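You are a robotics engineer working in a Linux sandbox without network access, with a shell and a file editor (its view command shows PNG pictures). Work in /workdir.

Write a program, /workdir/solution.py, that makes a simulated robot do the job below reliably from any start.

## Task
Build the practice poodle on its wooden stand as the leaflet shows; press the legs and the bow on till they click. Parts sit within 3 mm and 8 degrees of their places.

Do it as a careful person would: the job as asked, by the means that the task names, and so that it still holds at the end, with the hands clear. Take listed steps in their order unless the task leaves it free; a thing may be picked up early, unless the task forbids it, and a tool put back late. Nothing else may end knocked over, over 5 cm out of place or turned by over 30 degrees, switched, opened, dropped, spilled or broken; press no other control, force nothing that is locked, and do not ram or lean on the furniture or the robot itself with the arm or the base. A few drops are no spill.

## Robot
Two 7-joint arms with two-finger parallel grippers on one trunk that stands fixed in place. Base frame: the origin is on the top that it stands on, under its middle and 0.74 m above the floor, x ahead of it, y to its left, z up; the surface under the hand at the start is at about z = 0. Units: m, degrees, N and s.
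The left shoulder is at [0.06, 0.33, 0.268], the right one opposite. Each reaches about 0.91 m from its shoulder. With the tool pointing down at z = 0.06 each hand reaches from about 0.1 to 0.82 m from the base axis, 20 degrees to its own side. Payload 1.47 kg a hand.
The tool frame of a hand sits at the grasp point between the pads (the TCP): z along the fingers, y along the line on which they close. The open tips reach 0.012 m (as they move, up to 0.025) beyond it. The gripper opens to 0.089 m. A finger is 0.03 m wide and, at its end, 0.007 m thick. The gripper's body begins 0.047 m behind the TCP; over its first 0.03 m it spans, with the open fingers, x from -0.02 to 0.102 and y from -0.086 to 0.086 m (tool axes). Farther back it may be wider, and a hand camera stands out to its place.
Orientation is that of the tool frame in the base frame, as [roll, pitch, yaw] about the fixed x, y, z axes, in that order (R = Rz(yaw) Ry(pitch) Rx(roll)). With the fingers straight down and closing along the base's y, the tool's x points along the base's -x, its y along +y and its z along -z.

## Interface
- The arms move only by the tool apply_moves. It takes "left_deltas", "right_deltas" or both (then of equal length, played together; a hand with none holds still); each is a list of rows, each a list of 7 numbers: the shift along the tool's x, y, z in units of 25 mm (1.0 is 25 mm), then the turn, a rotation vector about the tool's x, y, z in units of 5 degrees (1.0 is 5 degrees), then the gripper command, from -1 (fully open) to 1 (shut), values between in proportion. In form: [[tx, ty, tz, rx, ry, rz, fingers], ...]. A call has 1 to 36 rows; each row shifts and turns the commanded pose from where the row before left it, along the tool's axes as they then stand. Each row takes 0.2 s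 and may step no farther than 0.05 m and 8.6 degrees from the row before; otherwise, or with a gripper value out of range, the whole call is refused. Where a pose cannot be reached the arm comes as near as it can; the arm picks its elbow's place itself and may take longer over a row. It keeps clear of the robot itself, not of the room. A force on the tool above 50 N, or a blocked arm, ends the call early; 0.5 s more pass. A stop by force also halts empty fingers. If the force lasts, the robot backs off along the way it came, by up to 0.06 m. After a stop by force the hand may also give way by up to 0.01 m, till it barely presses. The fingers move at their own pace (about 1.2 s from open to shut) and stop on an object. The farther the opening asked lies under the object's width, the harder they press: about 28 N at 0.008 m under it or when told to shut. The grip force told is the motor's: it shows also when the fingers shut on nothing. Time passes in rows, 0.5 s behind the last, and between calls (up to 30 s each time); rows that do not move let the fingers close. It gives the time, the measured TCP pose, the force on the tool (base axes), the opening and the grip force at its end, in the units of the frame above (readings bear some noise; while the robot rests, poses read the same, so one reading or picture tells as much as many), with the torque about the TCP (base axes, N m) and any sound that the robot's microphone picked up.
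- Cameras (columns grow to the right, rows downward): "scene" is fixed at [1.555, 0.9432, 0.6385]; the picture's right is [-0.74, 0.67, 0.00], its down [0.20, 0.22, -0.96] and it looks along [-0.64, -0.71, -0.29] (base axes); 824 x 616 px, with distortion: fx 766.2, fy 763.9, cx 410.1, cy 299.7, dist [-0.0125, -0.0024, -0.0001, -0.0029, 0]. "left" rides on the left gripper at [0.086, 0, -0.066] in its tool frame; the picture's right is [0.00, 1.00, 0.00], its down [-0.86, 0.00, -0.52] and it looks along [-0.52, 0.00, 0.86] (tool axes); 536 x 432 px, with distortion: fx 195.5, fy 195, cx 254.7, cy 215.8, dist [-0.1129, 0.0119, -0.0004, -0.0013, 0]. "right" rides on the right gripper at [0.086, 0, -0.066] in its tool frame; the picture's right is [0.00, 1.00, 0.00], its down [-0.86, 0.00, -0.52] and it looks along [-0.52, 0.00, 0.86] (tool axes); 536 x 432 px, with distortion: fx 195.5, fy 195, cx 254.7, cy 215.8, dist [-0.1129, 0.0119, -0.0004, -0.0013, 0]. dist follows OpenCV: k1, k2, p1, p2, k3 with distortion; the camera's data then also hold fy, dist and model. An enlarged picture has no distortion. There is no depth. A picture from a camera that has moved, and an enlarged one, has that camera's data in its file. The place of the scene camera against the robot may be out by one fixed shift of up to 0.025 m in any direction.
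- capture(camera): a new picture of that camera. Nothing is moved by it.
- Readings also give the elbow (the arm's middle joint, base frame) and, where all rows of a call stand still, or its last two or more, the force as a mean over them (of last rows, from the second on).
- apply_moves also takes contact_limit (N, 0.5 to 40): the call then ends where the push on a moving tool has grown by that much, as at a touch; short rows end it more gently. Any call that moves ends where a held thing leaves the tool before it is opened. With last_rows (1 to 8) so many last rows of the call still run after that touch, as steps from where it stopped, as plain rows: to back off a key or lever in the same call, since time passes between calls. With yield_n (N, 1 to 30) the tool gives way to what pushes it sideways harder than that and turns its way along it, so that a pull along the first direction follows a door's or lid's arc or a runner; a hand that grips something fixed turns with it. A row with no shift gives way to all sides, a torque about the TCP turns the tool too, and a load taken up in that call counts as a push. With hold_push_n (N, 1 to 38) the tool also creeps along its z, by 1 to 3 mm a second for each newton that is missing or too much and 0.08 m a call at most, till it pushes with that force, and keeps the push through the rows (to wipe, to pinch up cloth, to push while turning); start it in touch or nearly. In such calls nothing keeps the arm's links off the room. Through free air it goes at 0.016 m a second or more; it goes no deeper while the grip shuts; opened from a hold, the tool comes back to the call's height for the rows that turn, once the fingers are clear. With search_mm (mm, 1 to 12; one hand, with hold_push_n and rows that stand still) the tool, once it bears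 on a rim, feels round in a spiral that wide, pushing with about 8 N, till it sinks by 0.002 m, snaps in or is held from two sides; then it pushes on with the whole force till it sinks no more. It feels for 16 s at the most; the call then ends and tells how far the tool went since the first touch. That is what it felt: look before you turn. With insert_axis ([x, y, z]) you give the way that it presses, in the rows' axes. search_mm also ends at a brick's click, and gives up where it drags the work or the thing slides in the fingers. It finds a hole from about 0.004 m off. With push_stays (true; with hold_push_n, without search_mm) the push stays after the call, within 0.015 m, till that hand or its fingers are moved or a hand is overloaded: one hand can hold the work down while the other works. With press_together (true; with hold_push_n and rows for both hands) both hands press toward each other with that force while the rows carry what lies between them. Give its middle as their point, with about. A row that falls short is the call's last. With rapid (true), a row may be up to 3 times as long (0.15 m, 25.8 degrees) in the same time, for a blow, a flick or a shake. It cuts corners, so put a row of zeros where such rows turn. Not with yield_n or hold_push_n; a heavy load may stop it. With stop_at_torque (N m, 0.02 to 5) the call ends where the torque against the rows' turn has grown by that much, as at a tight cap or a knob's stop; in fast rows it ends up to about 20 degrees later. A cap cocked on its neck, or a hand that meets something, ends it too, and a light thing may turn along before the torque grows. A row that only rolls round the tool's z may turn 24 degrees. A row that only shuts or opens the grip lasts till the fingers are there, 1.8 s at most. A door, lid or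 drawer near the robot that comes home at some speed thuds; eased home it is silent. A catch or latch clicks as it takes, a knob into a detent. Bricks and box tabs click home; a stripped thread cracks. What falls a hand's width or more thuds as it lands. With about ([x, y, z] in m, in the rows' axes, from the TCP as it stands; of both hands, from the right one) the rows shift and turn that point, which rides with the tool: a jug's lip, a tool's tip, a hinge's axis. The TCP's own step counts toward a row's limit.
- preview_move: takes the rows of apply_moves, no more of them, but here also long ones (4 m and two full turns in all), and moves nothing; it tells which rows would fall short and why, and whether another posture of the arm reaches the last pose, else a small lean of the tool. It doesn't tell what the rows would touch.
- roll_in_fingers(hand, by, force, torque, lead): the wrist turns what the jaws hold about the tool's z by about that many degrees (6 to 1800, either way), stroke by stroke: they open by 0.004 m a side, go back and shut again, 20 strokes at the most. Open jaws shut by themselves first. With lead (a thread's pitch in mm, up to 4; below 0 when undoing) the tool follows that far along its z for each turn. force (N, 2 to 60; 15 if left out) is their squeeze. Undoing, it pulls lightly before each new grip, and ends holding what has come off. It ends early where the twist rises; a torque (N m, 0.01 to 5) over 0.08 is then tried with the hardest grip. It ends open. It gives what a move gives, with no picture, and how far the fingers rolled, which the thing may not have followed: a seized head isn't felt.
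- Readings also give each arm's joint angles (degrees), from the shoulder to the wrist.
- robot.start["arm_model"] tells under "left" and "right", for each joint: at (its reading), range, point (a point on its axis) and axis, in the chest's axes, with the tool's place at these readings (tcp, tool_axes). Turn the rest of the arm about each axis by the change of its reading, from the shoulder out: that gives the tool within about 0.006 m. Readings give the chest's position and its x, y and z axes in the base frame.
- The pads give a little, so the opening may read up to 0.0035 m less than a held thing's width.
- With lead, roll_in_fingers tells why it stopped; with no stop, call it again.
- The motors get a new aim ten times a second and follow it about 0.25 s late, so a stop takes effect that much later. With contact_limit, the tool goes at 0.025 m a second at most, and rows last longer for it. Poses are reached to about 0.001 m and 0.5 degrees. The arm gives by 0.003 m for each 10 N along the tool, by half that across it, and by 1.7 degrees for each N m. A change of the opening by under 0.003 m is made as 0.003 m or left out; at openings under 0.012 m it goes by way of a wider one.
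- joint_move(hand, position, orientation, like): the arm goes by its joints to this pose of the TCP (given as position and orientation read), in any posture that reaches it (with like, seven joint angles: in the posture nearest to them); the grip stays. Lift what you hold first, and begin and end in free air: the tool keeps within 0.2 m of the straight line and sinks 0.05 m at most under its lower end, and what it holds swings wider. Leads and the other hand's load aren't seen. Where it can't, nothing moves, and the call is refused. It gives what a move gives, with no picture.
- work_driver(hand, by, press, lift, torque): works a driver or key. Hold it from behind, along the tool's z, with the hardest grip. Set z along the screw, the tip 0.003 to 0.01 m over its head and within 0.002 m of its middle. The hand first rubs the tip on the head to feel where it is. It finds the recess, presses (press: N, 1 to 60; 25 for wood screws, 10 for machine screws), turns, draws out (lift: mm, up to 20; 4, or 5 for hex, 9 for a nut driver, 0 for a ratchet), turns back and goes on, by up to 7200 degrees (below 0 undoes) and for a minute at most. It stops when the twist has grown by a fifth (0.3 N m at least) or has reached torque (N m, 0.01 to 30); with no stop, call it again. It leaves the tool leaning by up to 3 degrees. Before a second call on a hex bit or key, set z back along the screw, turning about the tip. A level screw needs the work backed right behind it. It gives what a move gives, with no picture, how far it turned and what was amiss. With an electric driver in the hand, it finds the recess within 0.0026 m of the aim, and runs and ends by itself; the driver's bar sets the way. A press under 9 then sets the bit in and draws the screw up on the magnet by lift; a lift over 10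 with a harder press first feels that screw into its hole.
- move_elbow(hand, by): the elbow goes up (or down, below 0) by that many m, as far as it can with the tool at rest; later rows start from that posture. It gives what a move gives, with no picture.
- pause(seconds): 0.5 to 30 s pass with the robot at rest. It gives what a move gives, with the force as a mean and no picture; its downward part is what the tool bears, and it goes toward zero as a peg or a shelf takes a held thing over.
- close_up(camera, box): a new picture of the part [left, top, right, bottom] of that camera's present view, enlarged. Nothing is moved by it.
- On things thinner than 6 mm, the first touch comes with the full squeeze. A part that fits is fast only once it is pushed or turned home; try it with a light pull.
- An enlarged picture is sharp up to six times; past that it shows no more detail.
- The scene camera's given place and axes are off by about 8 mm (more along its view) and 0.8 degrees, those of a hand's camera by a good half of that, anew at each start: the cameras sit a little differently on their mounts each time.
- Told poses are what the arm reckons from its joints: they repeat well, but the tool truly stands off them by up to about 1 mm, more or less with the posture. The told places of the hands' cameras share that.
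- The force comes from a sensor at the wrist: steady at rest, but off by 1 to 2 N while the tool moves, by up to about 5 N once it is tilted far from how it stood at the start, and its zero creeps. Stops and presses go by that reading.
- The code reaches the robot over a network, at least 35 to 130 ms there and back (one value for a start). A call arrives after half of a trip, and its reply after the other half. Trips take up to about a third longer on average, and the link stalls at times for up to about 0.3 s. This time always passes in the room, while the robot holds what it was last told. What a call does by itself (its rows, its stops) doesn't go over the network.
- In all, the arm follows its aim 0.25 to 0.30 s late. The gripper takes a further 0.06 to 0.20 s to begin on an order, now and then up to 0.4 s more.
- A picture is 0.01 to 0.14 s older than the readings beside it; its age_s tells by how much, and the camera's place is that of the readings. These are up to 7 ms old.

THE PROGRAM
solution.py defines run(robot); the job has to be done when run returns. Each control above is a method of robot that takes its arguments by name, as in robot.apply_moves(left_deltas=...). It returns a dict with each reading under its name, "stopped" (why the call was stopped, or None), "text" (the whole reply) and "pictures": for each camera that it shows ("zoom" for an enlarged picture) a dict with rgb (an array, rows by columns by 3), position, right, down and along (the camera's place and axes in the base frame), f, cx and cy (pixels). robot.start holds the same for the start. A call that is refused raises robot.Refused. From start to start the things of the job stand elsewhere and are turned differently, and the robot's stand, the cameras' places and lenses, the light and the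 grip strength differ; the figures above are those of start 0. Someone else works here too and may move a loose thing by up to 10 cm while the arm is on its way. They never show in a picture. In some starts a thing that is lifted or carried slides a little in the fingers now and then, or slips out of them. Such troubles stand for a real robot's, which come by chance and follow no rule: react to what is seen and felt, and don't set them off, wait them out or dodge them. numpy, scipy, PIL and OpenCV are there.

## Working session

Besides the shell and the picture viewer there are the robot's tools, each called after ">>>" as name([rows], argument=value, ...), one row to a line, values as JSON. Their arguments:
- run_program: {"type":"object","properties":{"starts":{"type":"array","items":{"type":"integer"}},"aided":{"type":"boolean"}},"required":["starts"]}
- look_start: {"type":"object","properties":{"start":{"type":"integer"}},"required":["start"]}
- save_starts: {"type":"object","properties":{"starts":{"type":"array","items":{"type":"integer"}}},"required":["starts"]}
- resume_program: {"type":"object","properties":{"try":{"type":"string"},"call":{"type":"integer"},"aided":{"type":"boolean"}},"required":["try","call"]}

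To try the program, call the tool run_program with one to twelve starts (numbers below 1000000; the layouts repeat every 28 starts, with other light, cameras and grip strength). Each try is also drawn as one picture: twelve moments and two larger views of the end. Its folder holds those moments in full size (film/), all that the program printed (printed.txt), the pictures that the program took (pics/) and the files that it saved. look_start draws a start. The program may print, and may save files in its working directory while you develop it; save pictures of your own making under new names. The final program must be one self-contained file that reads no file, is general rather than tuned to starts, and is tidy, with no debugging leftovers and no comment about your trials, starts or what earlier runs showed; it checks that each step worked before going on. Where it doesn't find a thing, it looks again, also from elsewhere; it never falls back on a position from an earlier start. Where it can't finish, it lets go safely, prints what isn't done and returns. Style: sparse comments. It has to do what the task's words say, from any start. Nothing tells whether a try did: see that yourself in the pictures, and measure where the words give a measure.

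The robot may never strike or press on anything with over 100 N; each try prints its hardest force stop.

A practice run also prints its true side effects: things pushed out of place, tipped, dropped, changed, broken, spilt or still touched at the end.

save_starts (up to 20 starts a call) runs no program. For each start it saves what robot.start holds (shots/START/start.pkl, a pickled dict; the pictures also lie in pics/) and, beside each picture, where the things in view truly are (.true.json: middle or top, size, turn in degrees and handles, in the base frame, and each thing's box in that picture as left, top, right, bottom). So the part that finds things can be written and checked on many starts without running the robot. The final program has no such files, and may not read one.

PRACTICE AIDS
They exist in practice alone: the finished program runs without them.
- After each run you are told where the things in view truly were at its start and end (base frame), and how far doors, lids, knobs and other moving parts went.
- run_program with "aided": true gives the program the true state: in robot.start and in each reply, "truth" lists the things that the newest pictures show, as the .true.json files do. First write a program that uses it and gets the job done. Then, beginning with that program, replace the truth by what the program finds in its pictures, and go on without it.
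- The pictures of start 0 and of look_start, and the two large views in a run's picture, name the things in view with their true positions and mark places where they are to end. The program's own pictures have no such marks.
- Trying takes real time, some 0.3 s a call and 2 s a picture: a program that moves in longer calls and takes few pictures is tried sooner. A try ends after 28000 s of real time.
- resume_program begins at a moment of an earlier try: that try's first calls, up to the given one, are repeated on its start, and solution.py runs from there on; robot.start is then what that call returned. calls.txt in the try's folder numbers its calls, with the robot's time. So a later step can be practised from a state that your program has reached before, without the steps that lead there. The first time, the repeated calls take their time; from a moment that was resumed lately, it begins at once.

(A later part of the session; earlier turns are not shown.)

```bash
            aim = p + ahead * np.cross(UP, R[:, 1]) + across * R[:, 1]
            arm.move(at_height(arm.aim[0], max(arm.p[2], p[2] + rise + 8)), aim + (rise + 8) * UP, step=12)
            for _ in range(6):
                before = arm.p[2]
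                if arm.feel(aim - 8 * UP, 3 if rise < 25 else 5, 6) or arm.p[2] < p[2] + 2 or arm.p[2] > before - 0.5:
                    break
            dbg("inserted", arm.p - p, arm.force)
            if arm.p[2] - p[2] < min(rise - 3, 9):
                return
        raise Failed(f"the {step.kind.name} would not go on")

    def press_home(self, arm, seat, forces):
        """Presses on the part with the shut fingertips, harder each time, till it clicks."""
        height = {"bow": 17, "body": 66}.get(seat.kind.name, seat.kind.height)
        top = seat.point(0, 0, height) + fingertip(0) * UP
        arm.grip(0)
        if arm.R[2, 2] > -0.999:
            self.travel(arm, top + 40 * UP, tool_axes(arm.azimuth(top) + (seat.yaw - arm.azimuth(top) + 90) % 180 - 90))
        arm.move(top + 10 * UP, step=15)
        touched = not arm.feel(top - 4 * UP, 3, 3)
        dbg("touch", arm.p - top)
        for force in forces if touched else ():
            arm.press(force)
            dbg("pressed", arm.p - top, arm.heard)
            if "snap" in arm.heard:
                break
        arm.move(top + 30 * UP)

    def sits(self, arm, seat):
        view = arm.look(seat.middle, seat.kind.size + 15)
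        seen = view.match(seat, 6, 0.9)
        if not seat.kind.round:
            seen = view.match_yaw(seen, 2, 0.9)
        mark(view, [seen], "check %s %.1f " % ((seen.p - seat.p)[:2], wrap(seen.yaw - seat.yaw)))
        return seen.score > 0.25 and apart(seen.p, seat.p) < 3 and abs(wrap(seen.yaw - seat.yaw)) < 6

    def mount(self, step, arm, lie):
        seat = self.line_up(arm, step, lie)
        arm.heard = ""
        self.insert(arm, step, seat)
        if step.clicks and "snap" not in arm.heard:
            arm.press(15)
        self.done += 1
        self.let_go(arm)
        if not self.sits(arm, seat):
            self.doubts.append(f"the {step.kind.name} may not sit right")
        if step.clicks and "snap" not in arm.heard:
            self.press_home(arm, seat, (28, 40, 40))
            if "snap" not in arm.heard:
                self.doubts.append(f"the {step.kind.name} was not heard to click")

    def recover(self, arm):
        """Leaves the hand empty and in the clear after something went wrong."""
        if self.hold and arm.gripping:
            return self.set_down(arm)
        if self.hold:
            self.hold, self.last = None, arm.p
        if arm.gripping:
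            arm.grip(arm.width + SLACK + 6)
        if arm.reaches(arm.R, arm.p + 40 * UP):
            arm.move(arm.aim[0] + 40 * UP, step=20)

    def set_up(self):
        for arm in self.arms.values():
            self.park(arm)
        for arm in self.arms.values():
            self.get_ready(arm)
        for side in self.arms:
            self.take_stock(self.use(side))
        self.last = self.stand.p

    def build(self):
        tries = 0
        while self.done < len(STEPS):
            step, before = STEPS[self.done], self.done
            snap(self)
            dbg("STEP", self.done, step.kind.name)
            try:
                fetched = self.fetch(step)
                if fetched:
                    self.mount(step, *fetched)
            except Failed as trouble:
                dbg("TROUBLE", trouble)
                print(f"{step.kind.name}: {trouble}")
                self.recover(self.busy)
            tries = 0 if self.done > before else tries + 1
            if tries == 8:
                raise Failed(f"the {step.kind.name} could not be put on")


EOF
rm src/f_build.py
cat > src/z_run.py <<'EOF'
def run(robot):
    builder = Builder(robot)
    try:
        builder.set_up()
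        builder.build()
    except Failed as trouble:
        print(f"Stopped: {trouble}.")
        print("Not done:", ", ".join(step.kind.name for step in STEPS[builder.done:]))
    if builder.busy:
        builder.park(builder.busy)
    for doubt in builder.doubts:
        print(f"Unsure: {doubt}.")
EOF
python - <<'EOF'
exec(open('/workdir/dev/ed.py').read())
with F('dev/debug.py') as f:
    f.sub("done=b.done,call=_N[0])","done=b.done,call=_N[0],places=b.places,last=b.last,busy=b.busy and b.busy.side)")
    f.sub("open('snap%d.pkl'%b.done,'wb')","open('snap%d_%d.pkl'%(b.done,_N[0]),'wb')")
with F('dev/build.py') as f:
    f.sub("_N[0]=d['call']","_N[0]=d['call']; b.places=d['places']; b.last=d['last']; b.busy=b.arms.get(d['busy'])")
    f.sub("def run(robot): restore(robot).carry_on()","def run(robot):\n    b=restore(robot); b.build(); b.park(b.busy)")
s=open('dev/sum.sh').read().replace('(confirm|check|peg|hand)','(confirm|check|peg|hand|meas|mark|gone|hunt)').replace("t[t.rfind('{'):][:110]","t[t.rfind('{'):].replace(\"'stopped': 'stopped in\",'')[-50:]"); open('dev/sum.sh','w').write(s)
EOF
python dev/build.py
```

```text
{'poodle stand': [0.2, 0.12, 0.038], 'ankle pompom': [0.034, 0.034, 0.027], 'poodle body': [0.16, 0.06, 0.12], 'hip rosette': [0.027, 0.027, 0.02], 'poodle tail': [0.013, 0.013, 0.055], 'tail pompom': [0.033, 0.033, 0.032], 'neck ruff': [0.055, 0.055, 0.023], 'poodle collar': [0.033, 0.033, 0.011], 'poodle head': [0.076, 0.077, 0.073], 'poodle ear': [0.022, 0.022, 0.041], 'topknot': [0.045, 0.045, 0.022]}
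1366 lines
```

```bash
cd /workdir && ls . src dev runs | head -120 && wc -l src/*.py && cat src/a_base.py src/b_shapes.py
```

```text
.:
dev
pics
runs
shots
solution.py
src
start0
v

dev:
build.py
cal4.npy
cal7left.npy
cal7right.npy
debug.py
ed.py
lib.py
mont.py
p1.py
p2.py
show.py
slides.py
src_v1
sum.sh
track.py
vis0.py
x0.py

runs:
003_start4
004_start4
005_start4
006_start7
007_start7
008_start6
009_start14
009_start6
010_start0
010_start14
010_start21
010_start30
010_start37
011_start0
011_start7
012_start0
013_start0
013_start7
014_start0
014_start7
015_start1
015_start10
015_start11
015_start2
015_start3
015_start5
015_start8
015_start9

src:
a_base.py
b_shapes.py
c_vision.py
d_arm.py
e_plan.py
f_bench.py
g_build.py
z_run.py
   59 src/a_base.py
  215 src/b_shapes.py
  253 src/c_vision.py
  172 src/d_arm.py
  113 src/e_plan.py
  272 src/f_bench.py
  226 src/g_build.py
   12 src/z_run.py
 1322 total
"""Builds the practice poodle on its stand, in the order of the leaflet.

Lengths are in millimetres and angles in degrees; the robot's metres are converted where they come in or go out.
"""
from dataclasses import dataclass, field, replace
from functools import cached_property, lru_cache
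from itertools import product

import cv2
import numpy as np
from scipy.optimize import least_squares
from scipy.spatial import ConvexHull, KDTree
from scipy.spatial.transform import Rotation

UP = np.array([0.0, 0.0, 1.0])
TRAY_FLOOR, TRAY_RIM = 4.0, 14.0


class Failed(Exception):
    """A step did not work out."""


def turn(axis, degrees):
    return cv2.Rodrigues(np.eye(3)["xyz".index(axis)] * np.radians(degrees))[0]


def toward(degrees):
    return turn("z", degrees)[:, 0]


def bearing(v):
    return float(np.degrees(np.arctan2(v[1], v[0])))


def wrap(degrees):
    return (degrees + 180) % 360 - 180


def apart(a, b):
    return float(np.hypot(a[0] - b[0], a[1] - b[1]))


def at_height(p, z):
    return np.array([p[0], p[1], z], float)


def rotvec(R):
    return Rotation.from_matrix(R).as_rotvec(degrees=True)


def rotation(vector):
    return cv2.Rodrigues(np.radians(np.asarray(vector, float)))[0]


def tool_axes(heading, lean=0.0):
    """Fingers down with the camera toward heading; a positive lean lifts the camera."""
    return turn("z", heading) @ np.diag([1.0, -1.0, -1.0]) @ turn("y", lean)


# ---------------------------------------------------------------- shapes

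@dataclass
class Piece:
    """A convex piece of a shape. A flat face shows only from the side given by facing."""
    points: np.ndarray
    coloured: bool = True
    facing: int = 0


def circles(profile, x=0.0, y=0.0):
    a = np.linspace(0, 2 * np.pi, 32, endpoint=False)
    return np.vstack([np.c_[x + r * np.cos(a), y + r * np.sin(a), np.full(32, h)] for r, h in profile])


def lump(*profile, x=0.0, y=0.0, coloured=True):
    return [Piece(circles(profile, x, y), coloured)]


def face(r, h, x=0.0, y=0.0, coloured=False, facing=1):
    return [Piece(circles([(r, h)], x, y), coloured, facing)]


def block(half_x, half_y, low, high, x=0.0, coloured=False):
    corners = [(x + i * half_x, j * half_y, h) for i in (-1, 1) for j in (-1, 1) for h in (low, high)]
    return [Piece(np.array(corners, float), coloured)]


def pin(r, low, top, x=0.0, y=0.0):
    return (lump((r, low), (r, top - 1.2), x=x, y=y, coloured=False)
            + lump((r, top - 1.2), (r - 1.2, top), x=x, y=y, coloured=False) + face(r - 1.2, top, x, y))


def barrel(h, *profile, coloured):
    return [Piece(circles(profile)[:, [2, 0, 1]] + h * UP, coloured)]


def wing(side):
    outline = [(5, 5.6, 5), (5, 10.6, 5), (20, 0.8, 6.3), (18, 19.3, 6.3), (23.5, 10, 6.3)]
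    return [Piece(np.array([(s * t, side * y, h) for y, h, t in outline for s in (-1, 1)], float))]


LEG_PLACES = [(48, 20), (-48, 20), (48, -20), (-48, -20)]
HIP_PLACES = [(-38.2, 15.5), (-38.2, -15.5)]
EAR_PLACES = [(0, 34), (0, -34)]
TAIL_X, NECK_X = -71.3, 52.0

STAND = block(100, 60, 0, 18, coloured=True) + sum((pin(4, 18, 38, x, y) for x, y in LEG_PLACES), [])
LEG_TOP = face(8, 84, coloured=True) + pin(4, 85, 97)
LEG = lump((12.5, 0), (13.5, 5), (13.2, 10), (11, 15.5)) + lump((8, 15.5), (8, 84)) + LEG_TOP
TAIL_TOP = face(6.3, 42, coloured=True) + pin(3, 42, 55)
TAIL = lump((6.5, 0), (6.5, 41)) + TAIL_TOP
HIP_PINS = [face(10.5, 63, x, y) + pin(3, 63, 74, x, y) for x, y in HIP_PLACES]
TAIL_PIN = face(7, 61, TAIL_X) + pin(3, 61, 76, TAIL_X)
NECK_TOP = face(10, 104, NECK_X) + block(6, 4, 105, 119, NECK_X) + block(4.8, 2.8, 120, 120, NECK_X)
TORSO = (sum((lump((8, 0), (9.5, 10), (9.5, 25), x=x, y=y, coloured=False) for x, y in LEG_PLACES), [])
         + barrel(38, (8, -77), (19, -67), (24, -45), (21, -10), coloured=False)
         + barrel(38, (24, -10), (29, 10), (30, 45), (22, 70), (8, 79), coloured=True))
BODY = (TORSO + sum(HIP_PINS, TAIL_PIN) + face(16, 69, NECK_X)
        + lump((10, 69), (10, 104), x=NECK_X, coloured=False) + NECK_TOP)
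EAR_PINS = [pin(3, 4, 22, x, y) for x, y in EAR_PLACES]
HEAD_PIN = pin(3, 62, 73)
HEAD = (sum(EAR_PINS, block(4, 38.5, 0, 4)) + barrel(17, (11.5, 15), (10, 33), (7.3, 49), coloured=False)
        + barrel(17, (4.8, 49), (4.8, 52), (2, 54), coloured=False)
        + lump((15, 1), (21, 9), (22.8, 20), (21, 31), (14, 40)) + face(13, 40) + pin(3, 40, 73))
ANKLE = lump((14.3, 0), (18.1, 5), (19.1, 13.5), (18, 22), (14.1, 27)) + face(8.7, 26.5)
BALL = lump((8.5, 0), (15.7, 4), (18.6, 12.6), (18.5, 19), (14.8, 28), (7.5, 32))
ROSETTE = lump((11, 0), (15.3, 2.5), (15.6, 10), (12.1, 17), (6.5, 20))
RUFF = lump((21.5, 0), (28.7, 5.4), (29.8, 11.5), (28.2, 17.6), (21.6, 23)) + face(19, 23) + face(10.6, 22.5)
TOPKNOT = lump((16.5, 0), (23.7, 5.4), (24.5, 11), (23, 16.6), (16.7, 22)) + face(14, 22) + face(3.5, 21.5)
COLLAR = lump((16.5, 0), (16.5, 10.5)) + face(12, 11, coloured=True) + face(10.5, 9.5)
EAR = lump((9, 0), (12.5, 5), (13.1, 13), (12.6, 23), (9.6, 35), (6.2, 41))
BOW = (lump((6.7, 0), (6.7, 14), (5, 16)) + wing(1) + wing(-1) + face(3.3, 0, facing=-1))


def skin(corners, spacing):
    """Points spread over the convex hull of the corners."""
    a, b, c = corners[ConvexHull(corners, qhull_options="QJ").simplices].transpose(1, 0, 2)
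    areas = np.linalg.norm(np.cross(b - a, c - a), axis=1) / 2
    random = np.random.default_rng(0)
    picked = random.choice(len(areas), int(6 * areas.sum() / spacing ** 2) + 1, p=areas / areas.sum())
    u, v, w = random.dirichlet([1, 1, 1], len(picked)).T[..., None]
    points = np.vstack([corners, u * a[picked] + v * b[picked] + w * c[picked]])
    return points[np.unique(np.floor(points / spacing), axis=0, return_index=True)[1]]


@dataclass(eq=False)
class Kind:
    """A kind of part: mark is its sharpest feature, and it is gripped across width at one of the heights in grips."""
    name: str
    shape: list
    colour: str
    mark: list = None
    side: str = "right"
    width: float = 0.0
    grips: tuple = ()
    round: bool = True
    reversible: bool = False
    grain: float = 1.25

    @cached_property
    def points(self):
        return np.vstack([skin(piece.points, 3.0) for piece in self.shape])

    @cached_property
    def height(self):
        return max(piece.points[:, 2].max() for piece in self.shape)

    @cached_property
    def radius(self):
        return float(np.hypot(*self.points[:, :2].T).max())

    @cached_property
    def size(self):
        return max(self.radius, self.height / 2)

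    @cached_property
    def rest(self):
        """How the part is turned when it rests on a flat surface."""
        return turn("y", 90 * (self.name == "bow"))


KINDS = {kind.name: kind for kind in (
    Kind("stand", STAND, "wood", round=False),
    Kind("leg", LEG, "tan", LEG_TOP, "right", 16, (56,)),
    Kind("ankle pompom", ANKLE, "pink", ANKLE[-1:], "right", 34, (17, 13.5), reversible=True),
    Kind("body", BODY, "fur", sum(HIP_PINS, TAIL_PIN) + NECK_TOP, "right", 56, (34,), round=False, grain=3),
    Kind("hip rosette", ROSETTE, "fur", None, "right", 27, (9,)),
    Kind("tail", TAIL, "tan", TAIL_TOP, "right", 13, (28,)),
    Kind("tail pompom", BALL, "pink", None, "right", 33, (13, 17)),
    Kind("neck ruff", RUFF, "fur", RUFF[-1:], "left", 55, (10, 17), reversible=True),
    Kind("collar", COLLAR, "blue", COLLAR, "left", 33, (8.5, 5.5), reversible=True),
    Kind("head", HEAD, "fur", sum(EAR_PINS, HEAD_PIN), "left", 6, (50, 60), round=False, grain=2),
    Kind("ear", EAR, "pink", None, "left", 22, (14, 22)),
    Kind("topknot", TOPKNOT, "fur", TOPKNOT[-1:], "left", 45, (10, 17), reversible=True),
    Kind("bow", BOW, "red", BOW, "left", 47, (10,), round=False, grain=1.5),
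)}


@dataclass
class Step:
    """Where a part goes, in the stand's frame (x toward the head), and the peg that it goes over."""
    kind: Kind
    seat: tuple
    peg: list
    clicks: bool = False

    @property
    def top(self):
        return max(piece.points[:, 2].max() for piece in self.peg)


def shifted(shape, *offset):
    return [replace(piece, points=piece.points + offset) for piece in shape]


STEPS = [
    *(Step(KINDS["leg"], (x, y, 18), pin(4, 18, 38, x, y), clicks=True) for x, y in LEG_PLACES),
    *(Step(KINDS["ankle pompom"], (x, y, 34), shifted(LEG_TOP, x, y, 18)) for x, y in LEG_PLACES),
    Step(KINDS["body"], (0, 0, 103), sum((shifted(LEG_TOP, x, y, 18) for x, y in LEG_PLACES if x < 0), [])),
    *(Step(KINDS["hip rosette"], (x, y, 166), shifted(peg, 0, 0, 103)) for (x, y), peg in zip(HIP_PLACES, HIP_PINS)),
    Step(KINDS["tail"], (TAIL_X, 0, 164), shifted(TAIL_PIN, 0, 0, 103)),
    Step(KINDS["tail pompom"], (TAIL_X, 0, 206), shifted(TAIL_TOP, TAIL_X, 0, 164)),
    Step(KINDS["neck ruff"], (NECK_X, 0, 172), shifted(NECK_TOP, 0, 0, 103)),
    Step(KINDS["collar"], (NECK_X, 0, 195), shifted(NECK_TOP, 0, 0, 103)),
    Step(KINDS["head"], (NECK_X, 0, 208), shifted(NECK_TOP, 0, 0, 103)),
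    *(Step(KINDS["ear"], (NECK_X, y, 212), shifted(peg, NECK_X, 0, 208)) for (_, y), peg in zip(EAR_PLACES, EAR_PINS)),
    Step(KINDS["topknot"], (NECK_X, 0, 248), shifted(HEAD_PIN, NECK_X, 0, 208)),
    Step(KINDS["bow"], (NECK_X, 0, 270), shifted(HEAD_PIN, NECK_X, 0, 208), clicks=True),
]


@dataclass(eq=False)
class Thing:
    """A part with the pose of its own frame: the origin in the middle of its underside, z along its hole."""
    kind: Kind
    p: np.ndarray
    R: np.ndarray = field(default_factory=lambda: np.eye(3))
    score: float = 0.0

    def point(self, x, y, h):
        return self.p + self.R @ [x, y, h]

    @property
    def middle(self):
        return self.point(0, 0, self.kind.height / 2)

    @property
    def yaw(self):
        return bearing(self.R[:, 0])

    @property
    def points(self):
        return self.p + self.kind.points @ self.R.T

    @property
    def tilt(self):
        """By how much the part is tipped from the way it rests."""
        return float(np.degrees(np.arccos(np.clip((self.R @ self.kind.rest.T)[2, 2], -1, 1))))

    def lowered(self, floor):
        return replace(self, p=self.p + (floor - self.points[:, 2].min()) * UP)

    def twins(self):
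        """The poses in which the part is as good as in this one."""
        if not self.kind.round:
            return [replace(self, R=self.R @ turn("z", yaw)) for yaw in (0, 180)[:1 + (self.kind.name == "bow")]]
        poses = [self, self.turned(180 * self.R[:, 0])] if self.kind.reversible and self.tilt > 45 else [self]
        return [replace(t, R=t.R @ turn("z", bearing(t.R[2]) + yaw)) for t in poses for yaw in range(0, 360, 15)]

    def turned(self, vector):
        R = rotation(vector)
        return replace(self, p=self.middle + R @ (self.p - self.middle), R=R @ self.R)
```

```bash
cd /workdir && cat src/c_vision.py src/d_arm.py
```

```text
# ---------------------------------------------------------------- seeing

INKS = [tuple(255 * ((code >> bit) & 1) for bit in range(4)) for code in (1, 2, 4, 8, 3, 12, 5, 10, 6, 9)]


def blur(image, sigma):
    return cv2.GaussianBlur(image, (0, 0), sigma)


def above(value, level, softness):
    return np.clip((value - level) / (2 * softness) + 0.5, 0, 1)


def gradients(image):
    gx, gy = (cv2.Sobel(image, cv2.CV_32F, i, 1 - i, scale=0.125) for i in (1, 0))
    ones = np.ones((1, 1 if image.ndim == 2 else image.shape[2]), np.float32)
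    return [cv2.transform(m, ones) for m in (gx * gx, gx * gy, gy * gy)]


def edges(image, noise):
    """Edge directions as doubled angles, of about unit length on any clear edge whatever its contrast."""
    xx, xy, yy = gradients(blur(image, 1.0))
    scale = (np.sqrt(xx + yy) + 1e-6) * (1.5 * np.sqrt(blur(xx + yy, 2.5)) + noise)
    return np.dstack([(xx - yy) / scale, 2 * xy / scale])


def summit(a, b, c):
    return float(np.clip(0.5 * (a - c) / min(a - 2 * b + c, -1e-9), -1, 1))


class View:
    """A picture without distortion, with the camera's pose put right by mount and its colours by white."""

    def __init__(self, picture, mount, white):
        self.rgb, self.white = picture["rgb"], white
        self.f, self.centre = picture["f"], np.array([picture["cx"], picture["cy"]])
        u, _, vt = np.linalg.svd(np.array([picture["right"], picture["down"], picture["along"]]).T)
        self.told = np.array(picture["position"]) * 1000, u @ vt
        self.layers = {}
        self.remount(mount)

    def remount(self, mount):
        position, axes = self.told
        self.eye, self.axes = position + axes @ mount[:3], axes @ rotation(mount[3:])

    def pixel(self, points):
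        q = (points - self.eye) @ self.axes
        return q[..., :2] / np.maximum(q[..., 2:], 1.0) * self.f + self.centre

    def shows(self, point, margin=0):
        uv = self.pixel(point)
        return bool((uv > margin).all() and (uv < np.array(self.rgb.shape[1::-1]) - margin).all())

    def onto(self, points, z):
        rays = points - self.eye
        return self.eye + rays * (z - self.eye[2]) / np.minimum(rays[..., 2:], -1.0)

    @cached_property
    def tones(self):
        r, g, b = cv2.split(np.log(self.rgb.astype(np.float32) * np.float32(200 / self.white) + 8))
        return np.dstack([(r + g + b) / 3 - np.float32(np.log(208)), r - g, b - g])

    def colour(self, name):
        light, red, blue = cv2.split(blur(self.tones, 1.0))
        if name == "pink":
            return above(red, 0.2, 0.07) * above(blue - 0.25 * red, 0, 0.05)
        if name == "red":
            return above(red, 0.5, 0.12) * above(0.25 * red - blue, 0, 0.05) * above(blue + 0.3 * red, 0, 0.05)
        if name == "blue":
            return above(blue, 0.28, 0.07) * above(-red, 0.2, 0.07)
        if name == "tray":
            return above(blue - red, 0.1, 0.05) * above(-light, 0.25, 0.1)
        if name == "wood":
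            return above(red - blue, 0.03, 0.06) * above(-light, 0.25, 0.12)
        plain = above(red - blue, -0.1, 0.05) * (1 - self.colour("pink")) * above(-red, -0.5, 0.1)
        if name == "tan":
            return plain * above(red - blue, 0.04, 0.08)
        xx, xy, yy = (blur(t, 2.0) for t in gradients(blur(self.tones[..., 0], 0.8)))
        rough = np.sqrt(np.maximum(xx + yy - np.hypot(xx - yy, 2 * xy), 0) / 2)
        return plain * above(rough, 0.008, 0.004)

    def patch(self, layer, middle, half, grain):
        """The layer as it falls on the level plane through middle, 2 * half + 1 cells of grain mm wide."""
        spread = grain * self.f / max(float((middle - self.eye) @ self.axes[:, 2]), 1.0)
        sigma = round(min(0.4 * spread, 6.0) * 2) / 2 if spread > 1.5 else 0
        if (layer, sigma) not in self.layers:
            image = self.tones if layer == "tones" else self.colour(layer)
            self.layers[layer, sigma] = blur(image, sigma) if sigma else image
        corner = middle - [half * grain, half * grain, 0] - self.eye
        lens = np.array([[self.f, 0, self.centre[0]], [0, self.f, self.centre[1]], [0, 0, 1]])
        warp = lens @ self.axes.T @ np.c_[[grain, 0, 0], [0, grain, 0], corner]
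        border = cv2.BORDER_REPLICATE if layer == "tones" else cv2.BORDER_CONSTANT
        return cv2.warpPerspective(self.layers[layer, sigma], warp, (2 * half + 1,) * 2, borderMode=border,
                                   flags=cv2.INTER_LINEAR | cv2.WARP_INVERSE_MAP)

    def stencil(self, thing, shape, grain):
        """How the shape would look from here: its middle and half width, its edges, its coloured and whole area."""
        side = np.sign(thing.R[:, 2] @ (self.eye - thing.p))
        pieces = [piece for piece in shape if piece.facing in (0, side)]
        clouds = [thing.p + piece.points @ thing.R.T for piece in pieces]
        points = np.vstack(clouds)
        middle = (points.min(0) + points.max(0)) / 2
        half = min(int(np.abs(self.onto(points, middle[2]) - middle).max() / grain) + 8, 500)
        size = 2 * half + 1
        drawing, area = np.zeros((3 * size, 3 * size, 4), np.uint8), np.zeros((3 * size, 3 * size, 2), np.uint8)
        for i, (piece, cloud) in enumerate(zip(pieces, clouds)):
            cells = (self.onto(cloud, middle[2]) - middle)[:, :2] / grain + half
            hull = cv2.convexHull(np.rint((3 * cells + 1) * 16).astype(np.int32))
            cv2.fillConvexPoly(drawing, hull, INKS[i % len(INKS)], shift=4)
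            cv2.fillConvexPoly(area, hull, (255 * piece.coloured, 255), shift=4)
        drawing, area = (np.float32(cv2.resize(m, (size, size), interpolation=cv2.INTER_AREA)) for m in (drawing, area))
        return middle, half, edges(drawing, 3.0), *cv2.split(area / 255)

    def scores(self, thing, reach, grain, shape=None):
        middle, half, lines, area, whole = self.stencil(thing, shape or thing.kind.shape, grain)
        wide = half + int(np.ceil(reach / grain)) + 1
        seen = edges(self.patch("tones", middle, wide, grain) * np.float32([1, 1.5, 1.5]), 0.012)
        score = cv2.matchTemplate(seen, lines, cv2.TM_CCORR) / (lines ** 2).sum()
        if shape is None:
            around = np.maximum(blur(whole, 6.0) - blur(whole, 2.0), 0)
            mask = area / (area.sum() + 1e-6) - around / (around.sum() + 1e-6)
            tint = cv2.matchTemplate(self.patch(thing.kind.colour, middle, wide, grain), mask, cv2.TM_CCORR)
            score = 0.6 * score + 0.4 * tint
        return score

    def match(self, thing, reach, grain, shape=None):
        """The thing slid level by up to reach to where it fits best; with shape, by those edges alone."""
        score = self.scores(thing, reach, grain, shape)
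        _, best, _, (i, j) = cv2.minMaxLoc(score[1:-1, 1:-1])
        cells = [i + summit(*score[j + 1, i:i + 3]), j + summit(*score[j:j + 3, i + 1])]
        shift = (np.array(cells) + 1 - len(score) // 2) * grain
        return replace(thing, p=thing.p + [*shift, 0], score=best)

    def match_yaw(self, thing, step, grain, shape=None):
        """Climbs to the yaw that fits best."""
        def tried(degrees):
            return self.match(thing.turned(degrees * UP), 4 * grain, grain, shape)

        fits = {k: tried(k * step) for k in (-1, 0, 1)}
        for _ in range(8):
            best = max(fits, key=lambda k: fits[k].score)
            missing = {best - 1, best + 1} - set(fits)
            if not missing:
                return tried((best + summit(*(fits[best + k].score for k in (-1, 0, 1)))) * step)
            fits.update({k: tried(k * step) for k in missing})
        return max(fits.values(), key=lambda fit: fit.score)

    def scan(self, model, centre, reach, grain, yaws=(0,), most=6):
        """The best places within reach of centre for a thing that lies like the model."""
        tall = np.ptp((model.kind.points @ model.R.T)[:, 2])
        tiles = int(np.ceil(reach * tall / (5 * grain * self.eye[2])))
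        offsets = (np.arange(tiles) * 2 + 1 - tiles) * reach / tiles
        peaks = []
        for dx, dy, yaw in product(offsets, offsets, yaws):
            guess = model.turned(yaw * UP)
            guess.p = guess.p + at_height(centre - guess.middle, 0) + [dx, dy, 0]
            score = self.scores(guess, reach / tiles, grain)
            for j, i in np.argwhere((score == cv2.dilate(score, np.ones((9, 9)))) & (score > 0.15)):
                shift = np.array([i - len(score) // 2, j - len(score) // 2, 0]) * grain
                peaks.append(replace(guess, p=guess.p + shift, score=float(score[j, i])))
        found = [self.match(peak, 4 * grain, grain) for peak in distinct(peaks, most)]
        if len(yaws) > 1:
            return distinct([self.match_yaw(thing, (yaws[1] - yaws[0]) / 3, grain) for thing in found], most)
        return distinct([self.match(thing, 2 * grain, grain) for thing in found], most)


def distinct(things, most):
    kept = []
    for thing in sorted(things, key=lambda t: -t.score):
        if len(kept) < most and all(apart(thing.middle, other.middle) > max(thing.kind.radius, 15) for other in kept):
            kept.append(thing)
    return kept


def triangulate(views, thing, reach, grain):
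    """The thing moved to where all the views agree that it is."""
    fits = [view.match(thing, reach, grain) for view in views]
    rays = [fit.middle - view.eye for view, fit in zip(views, fits)]
    across = [np.eye(3) - np.outer(ray, ray) / (ray @ ray) for ray in rays]
    middle = np.linalg.solve(sum(across), sum(a @ view.eye for a, view in zip(across, views)))
    score = np.mean([fit.score - 0.03 * np.linalg.norm(a @ (middle - fit.middle)) / grain for a, fit in zip(across, fits)])
    return replace(thing, p=thing.p + middle - thing.middle, score=float(score))


def fit_pose(views, guess, floor):
    """The pose of a part near the guess, however it lies."""
    kind = guess.kind
    grain = float(np.clip(kind.size / 30, 0.6, 2))
    starts = []
    for tilt in np.linspace(0, 180, 9)[:5 if kind.reversible else 9]:
        count = int(16 * np.sin(np.radians(tilt))) + 1
        for side, spin in product(np.arange(count) * 360 / count, [0] if kind.round else range(0, 360, 30)):
            R = turn("z", side) @ turn("y", tilt) @ turn("z", spin)
            starts.append(triangulate(views, guess.turned(rotvec(R @ guess.R.T)).lowered(floor), 30, 2 * grain))
    fits = []
    for best in sorted(starts, key=lambda thing: -thing.score)[:8]:
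        best = triangulate(views, best, 6 * grain, grain)
        for step in (10, 10, 5, 5, 2, 2):
            axes = best.R.T[:2 if kind.round else 3]
            tried = [triangulate(views, best.turned(step * axis), 4 * grain, grain) for axis in (*axes, *-axes)]
            best = max(tried + [best], key=lambda thing: thing.score)
        fits.append(best)
    return max(fits, key=lambda thing: thing.score)


def table_white(view, centre):
    """The colour in which this camera shows the bare table."""
    grid = np.linspace(-200, 200, 60)
    uv = np.rint(view.pixel(centre + np.array(list(product(grid, grid, [0]))))).astype(int)
    uv = uv[((uv >= 0) & (uv < view.rgb.shape[1::-1])).all(1)]
    samples = blur(view.rgb, 1.0)[uv[:, 1], uv[:, 0]].astype(float)
    light = samples.sum(1)
    return np.median(samples[light >= np.percentile(light, 65)], axis=0)


@dataclass
class Tray:
    centre: np.ndarray
    axes: np.ndarray
    half: np.ndarray

    def inset(self, p):
        """How far p lies inside the tray's edge."""
        return (self.half - np.abs((p - self.centre) @ self.axes)[..., :2]).min(-1)

    @property
    def corners(self):
        return self.centre + np.array([(*(self.half * s), 0) for s in product((-1, 1), (-1, 1))]) @ self.axes.T


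def find_trays(view, centre, reach, grain):
    half = int(reach / grain)
    mask = np.uint8(view.patch("tray", at_height(centre, TRAY_RIM - 1), half, grain) > 0.5)
    mask = cv2.morphologyEx(mask, cv2.MORPH_CLOSE, np.ones((3, 3)))
    solid = np.zeros_like(mask)
    cv2.drawContours(solid, cv2.findContours(mask, cv2.RETR_EXTERNAL, cv2.CHAIN_APPROX_SIMPLE)[0], -1, 1, -1)
    disc = cv2.getStructuringElement(cv2.MORPH_ELLIPSE, (int(25 / grain) * 2 + 1,) * 2)
    trays = []
    for outline in cv2.findContours(cv2.morphologyEx(solid, cv2.MORPH_OPEN, disc), cv2.RETR_EXTERNAL,
                                    cv2.CHAIN_APPROX_NONE)[0]:
        middle, size, yaw = cv2.minAreaRect(outline)
        if 200 < min(size) * grain and max(size) * grain < 380:
            yaw = (yaw + 90 * (size[0] < size[1]) + 90) % 180 - 90
            edge = at_height(centre, 0) + np.c_[outline[:, 0] - half, np.zeros(len(outline))] * grain

            def tray(x):
                return Tray(at_height(x, 0), turn("z", x[2]), x[3:])

            guess = np.r_[centre[:2] + (np.array(middle) - half) * grain, yaw, np.sort(size)[::-1] * grain / 2]
            trays.append(tray(least_squares(lambda x: tray(x).inset(edge), guess, loss="cauchy", f_scale=3).x))
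    return trays


# ---------------------------------------------------------------- moving

OPEN = 89.0


def fingertip(opening):
    """How far the fingertips reach beyond the TCP at this opening."""
    return float(np.sqrt(55 ** 2 - (opening / 2 - 9) ** 2)) - 30


def heading_of(R):
    return bearing(R[:, 1]) + 90


class Arm:
    def __init__(self, robot, side):
        start = robot.start
        self.robot, self.side = robot, side
        self.model = start["arm_model"][side]
        self.chest, self.chest_axes = np.array(start["chest position"]) * 1000, np.array(start["chest axes"]).T
        self.shoulder = self.chest + self.chest_axes @ self.model["point"][0] * 1000
        self.heard = ""
        self.read(start)
        self.aim, self.opening = (self.p, self.R), OPEN
        self.mount, self.white = np.zeros(6), np.full(3, 200.0)
        picture = start["pictures"][side]
        self.lens = {key: picture[key] for key in ("f", "fy", "cx", "cy", "dist")}
        self.frame = np.array(picture["rgb"].shape[1::-1], float)
        view = View(picture, self.mount, self.white)
        self.camera, self.camera_axes = self.R.T @ (view.eye - self.p), self.R.T @ view.axes

    def read(self, reply):
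        def reading(name):
            return np.array(reply[f"{self.side}_{name}"], float)

        self.p, self.width = reading("position") * 1000, float(reading("width")) * 1000
        self.R = Rotation.from_euler("xyz", reading("orientation"), degrees=True).as_matrix()
        self.force, self.joints, self.stopped = reading("force"), reading("joint angles"), reply["stopped"]
        self.heard += str(reply.get("heard") or "")

    def forward(self, joints):
        R, t, axes, points = self.chest_axes, self.chest, [], []
        for axis, point, angle in zip(self.model["axis"], np.array(self.model["point"]) * 1000,
                                      joints - self.model["at"]):
            axes.append(R @ axis)
            points.append(R @ point + t)
            R = R @ rotation(np.array(axis) * angle)
            t = points[-1] - R @ point
        return R @ self.model["tcp"] * 1000 + t, R @ np.array(self.model["tool_axes"]).T, np.array(axes), points

    def posture(self, p, R):
        """Joint angles that reach the pose with the elbow up and room to spare, or None.

        Where the right upper arm leans back, it is tucked inward, away from the wall and what hangs there.
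        """
        low, high = np.array(self.model["range"], float).T + np.outer([1, -1], [5, 5, 5, 3, 5, 5, 12])
        low[3] = 30
        joints = np.array([self.azimuth(p) * self.model["axis"][0][2], 10, 0, 90, 0, 80, 0], float)
        for _ in range(60):
            tcp, axes_now, axes, points = self.forward(joints)
            tuck = np.clip((5 - joints[1]) / 20, 0, 1) * (self.side == "right")
            swivel = np.array([-tuck, 0, 1 - tuck, 0, 0, 0, 0])
            error = np.r_[p - tcp, 300 * np.radians(rotvec(R @ axes_now.T)), 20 * np.radians(20 * tuck - swivel @ joints)]
            if np.linalg.norm(error) < 0.5:
                _, y, z = np.min(points, axis=0)
                return joints if z > 110 and y > -abs(self.shoulder[1]) - 110 else None
            J = np.vstack([np.cross(axes, tcp - points).T, 300 * axes.T, 20 * swivel])
            step = np.degrees(np.linalg.solve(J.T @ J + 10 * np.eye(7), J.T @ error))
            joints = np.clip(wrap(joints + step * min(1, 20 / np.abs(step).max())), low, high)
        return None

    def reaches(self, R, *places):
        return all(self.posture(p, R) is not None for p in places)

    def azimuth(self, p):
        return bearing(p - self.shoulder)

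    def row(self, shift=(0, 0, 0), twist=(0, 0, 0)):
        return [float(v) for v in (*np.divide(shift, 25), *np.divide(twist, 5), 1 - 2 * self.opening / OPEN)]

    def rows(self, p, R, step, ease):
        p0, R0 = self.aim
        twist = rotvec(R0.T @ R)
        count = int(np.ceil(max(np.linalg.norm(p - p0) / step, np.linalg.norm(twist) / 8, 0.1)))
        shares = np.r_[0.3, 0.65, np.ones(count - 1), 0.6, 0.25] if ease and count > 1 else np.ones(count)
        rows = []
        for t in np.cumsum(shares) / shares.sum():
            here, axes = self.aim
            self.aim = p0 + t * (p - p0), R0 @ rotation(t * twist)
            rows.append(self.row(axes.T @ (self.aim[0] - here), rotvec(axes.T @ self.aim[1])))
        return rows

    def call(self, name, **arguments):
        try:
            return getattr(self.robot, name)(**arguments)
        except self.robot.Refused as refusal:
            raise Failed(f"{name} was refused: {refusal}") from refusal

    def play(self, rows, **options):
        """True if all rows ran."""
        for first in range(0, len(rows), 36):
            self.read(self.call("apply_moves", **{f"{self.side}_deltas": rows[first:first + 36]}, **options))
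            if self.stopped:
                self.aim = self.p, self.R
                return False
        return True

    def move(self, *way, step=40):
        """Moves through free air along positions or (position, axes) pairs."""
        rows = []
        for stop in way:
            p, R = stop if isinstance(stop, tuple) else (stop, self.aim[1])
            rows += self.rows(p, R, step, ease=True)
        self.play(rows)
        self.check_arrival()

    def feel(self, p, step, limit):
        """Moves toward p till something is touched; True if nothing was."""
        return self.play(self.rows(p, self.aim[1], step, ease=False), contact_limit=limit)

    def press(self, force):
        """Pushes straight down on what the hand touches; the aim slants the way that the joints give."""
        tcp, _, axes, points = self.forward(self.joints)
        levers = np.cross(axes, tcp - points)
        way = levers.T @ levers[:, 2]
        self.feel(self.aim[0] - (force + 4) * way / way[2], 3, force)

    def swing(self, p, R):
        """Goes by the joints into the plain posture for the pose."""
        joints = self.posture(p, R)
        if joints is None:
            raise Failed(f"out of the {self.side} arm's reach")
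        roll, yaw = np.arctan2(R[2, 1], R[2, 2]), np.arctan2(R[1, 0], R[0, 0])
        if abs(R[2, 0]) > 1 - 1e-9:
            roll, yaw = 0.0, np.arctan2(-R[0, 1], R[1, 1])
        orientation = np.degrees([roll, -np.arcsin(np.clip(R[2, 0], -1, 1)), yaw])
        self.read(self.call("joint_move", hand=self.side, position=(p / 1000).tolist(),
                            orientation=orientation.tolist(), like=joints.tolist()))
        self.aim = p, R
        self.check_arrival()

    def check_arrival(self):
        if self.stopped or np.linalg.norm(self.p - self.aim[0]) > 6:
            self.aim = self.p, self.R
            raise Failed(self.stopped or f"the {self.side} arm fell short")

    def grip(self, opening):
        self.opening = float(np.clip(opening, 0, OPEN))
        self.play([self.row()])

    @property
    def gripping(self):
        return self.width > self.opening + 2

    def look(self, target=None, radius=0.0):
        """An enlarged picture of all within radius of the target, or the whole view."""
        low, high = np.zeros(2), self.frame
        if target is not None:
            points = target + circles([(radius, 0), (0.7 * radius, 0.4 * radius), (0.7 * radius, -0.4 * radius)])
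            eye = self.camera + self.camera_axes @ self.mount[:3]
            q = ((points - self.p) @ self.R - eye) @ self.camera_axes @ rotation(self.mount[3:])
            flat = q[:, :2] / np.maximum(q[:, 2:], 1.0)
            r2 = np.minimum((flat ** 2).sum(1, keepdims=True), 4.0)
            flat *= 1 + self.lens["dist"][0] * r2 + self.lens["dist"][1] * r2 ** 2
            uv = np.clip(flat * [self.lens["f"], self.lens["fy"]] + [self.lens["cx"], self.lens["cy"]], 0, self.frame)
            size = self.frame * max((np.ptp(uv, axis=0) / self.frame).max(), 1 / 6)
            low = np.clip((uv.min(0) + uv.max(0) - size) / 2, 0, self.frame - size)
            high = np.minimum(low + size, self.frame)
        reply = self.call("close_up", camera=self.side, box=[*low.tolist(), *high.tolist()])
        return View(reply["pictures"]["zoom"], self.mount, self.white)
```

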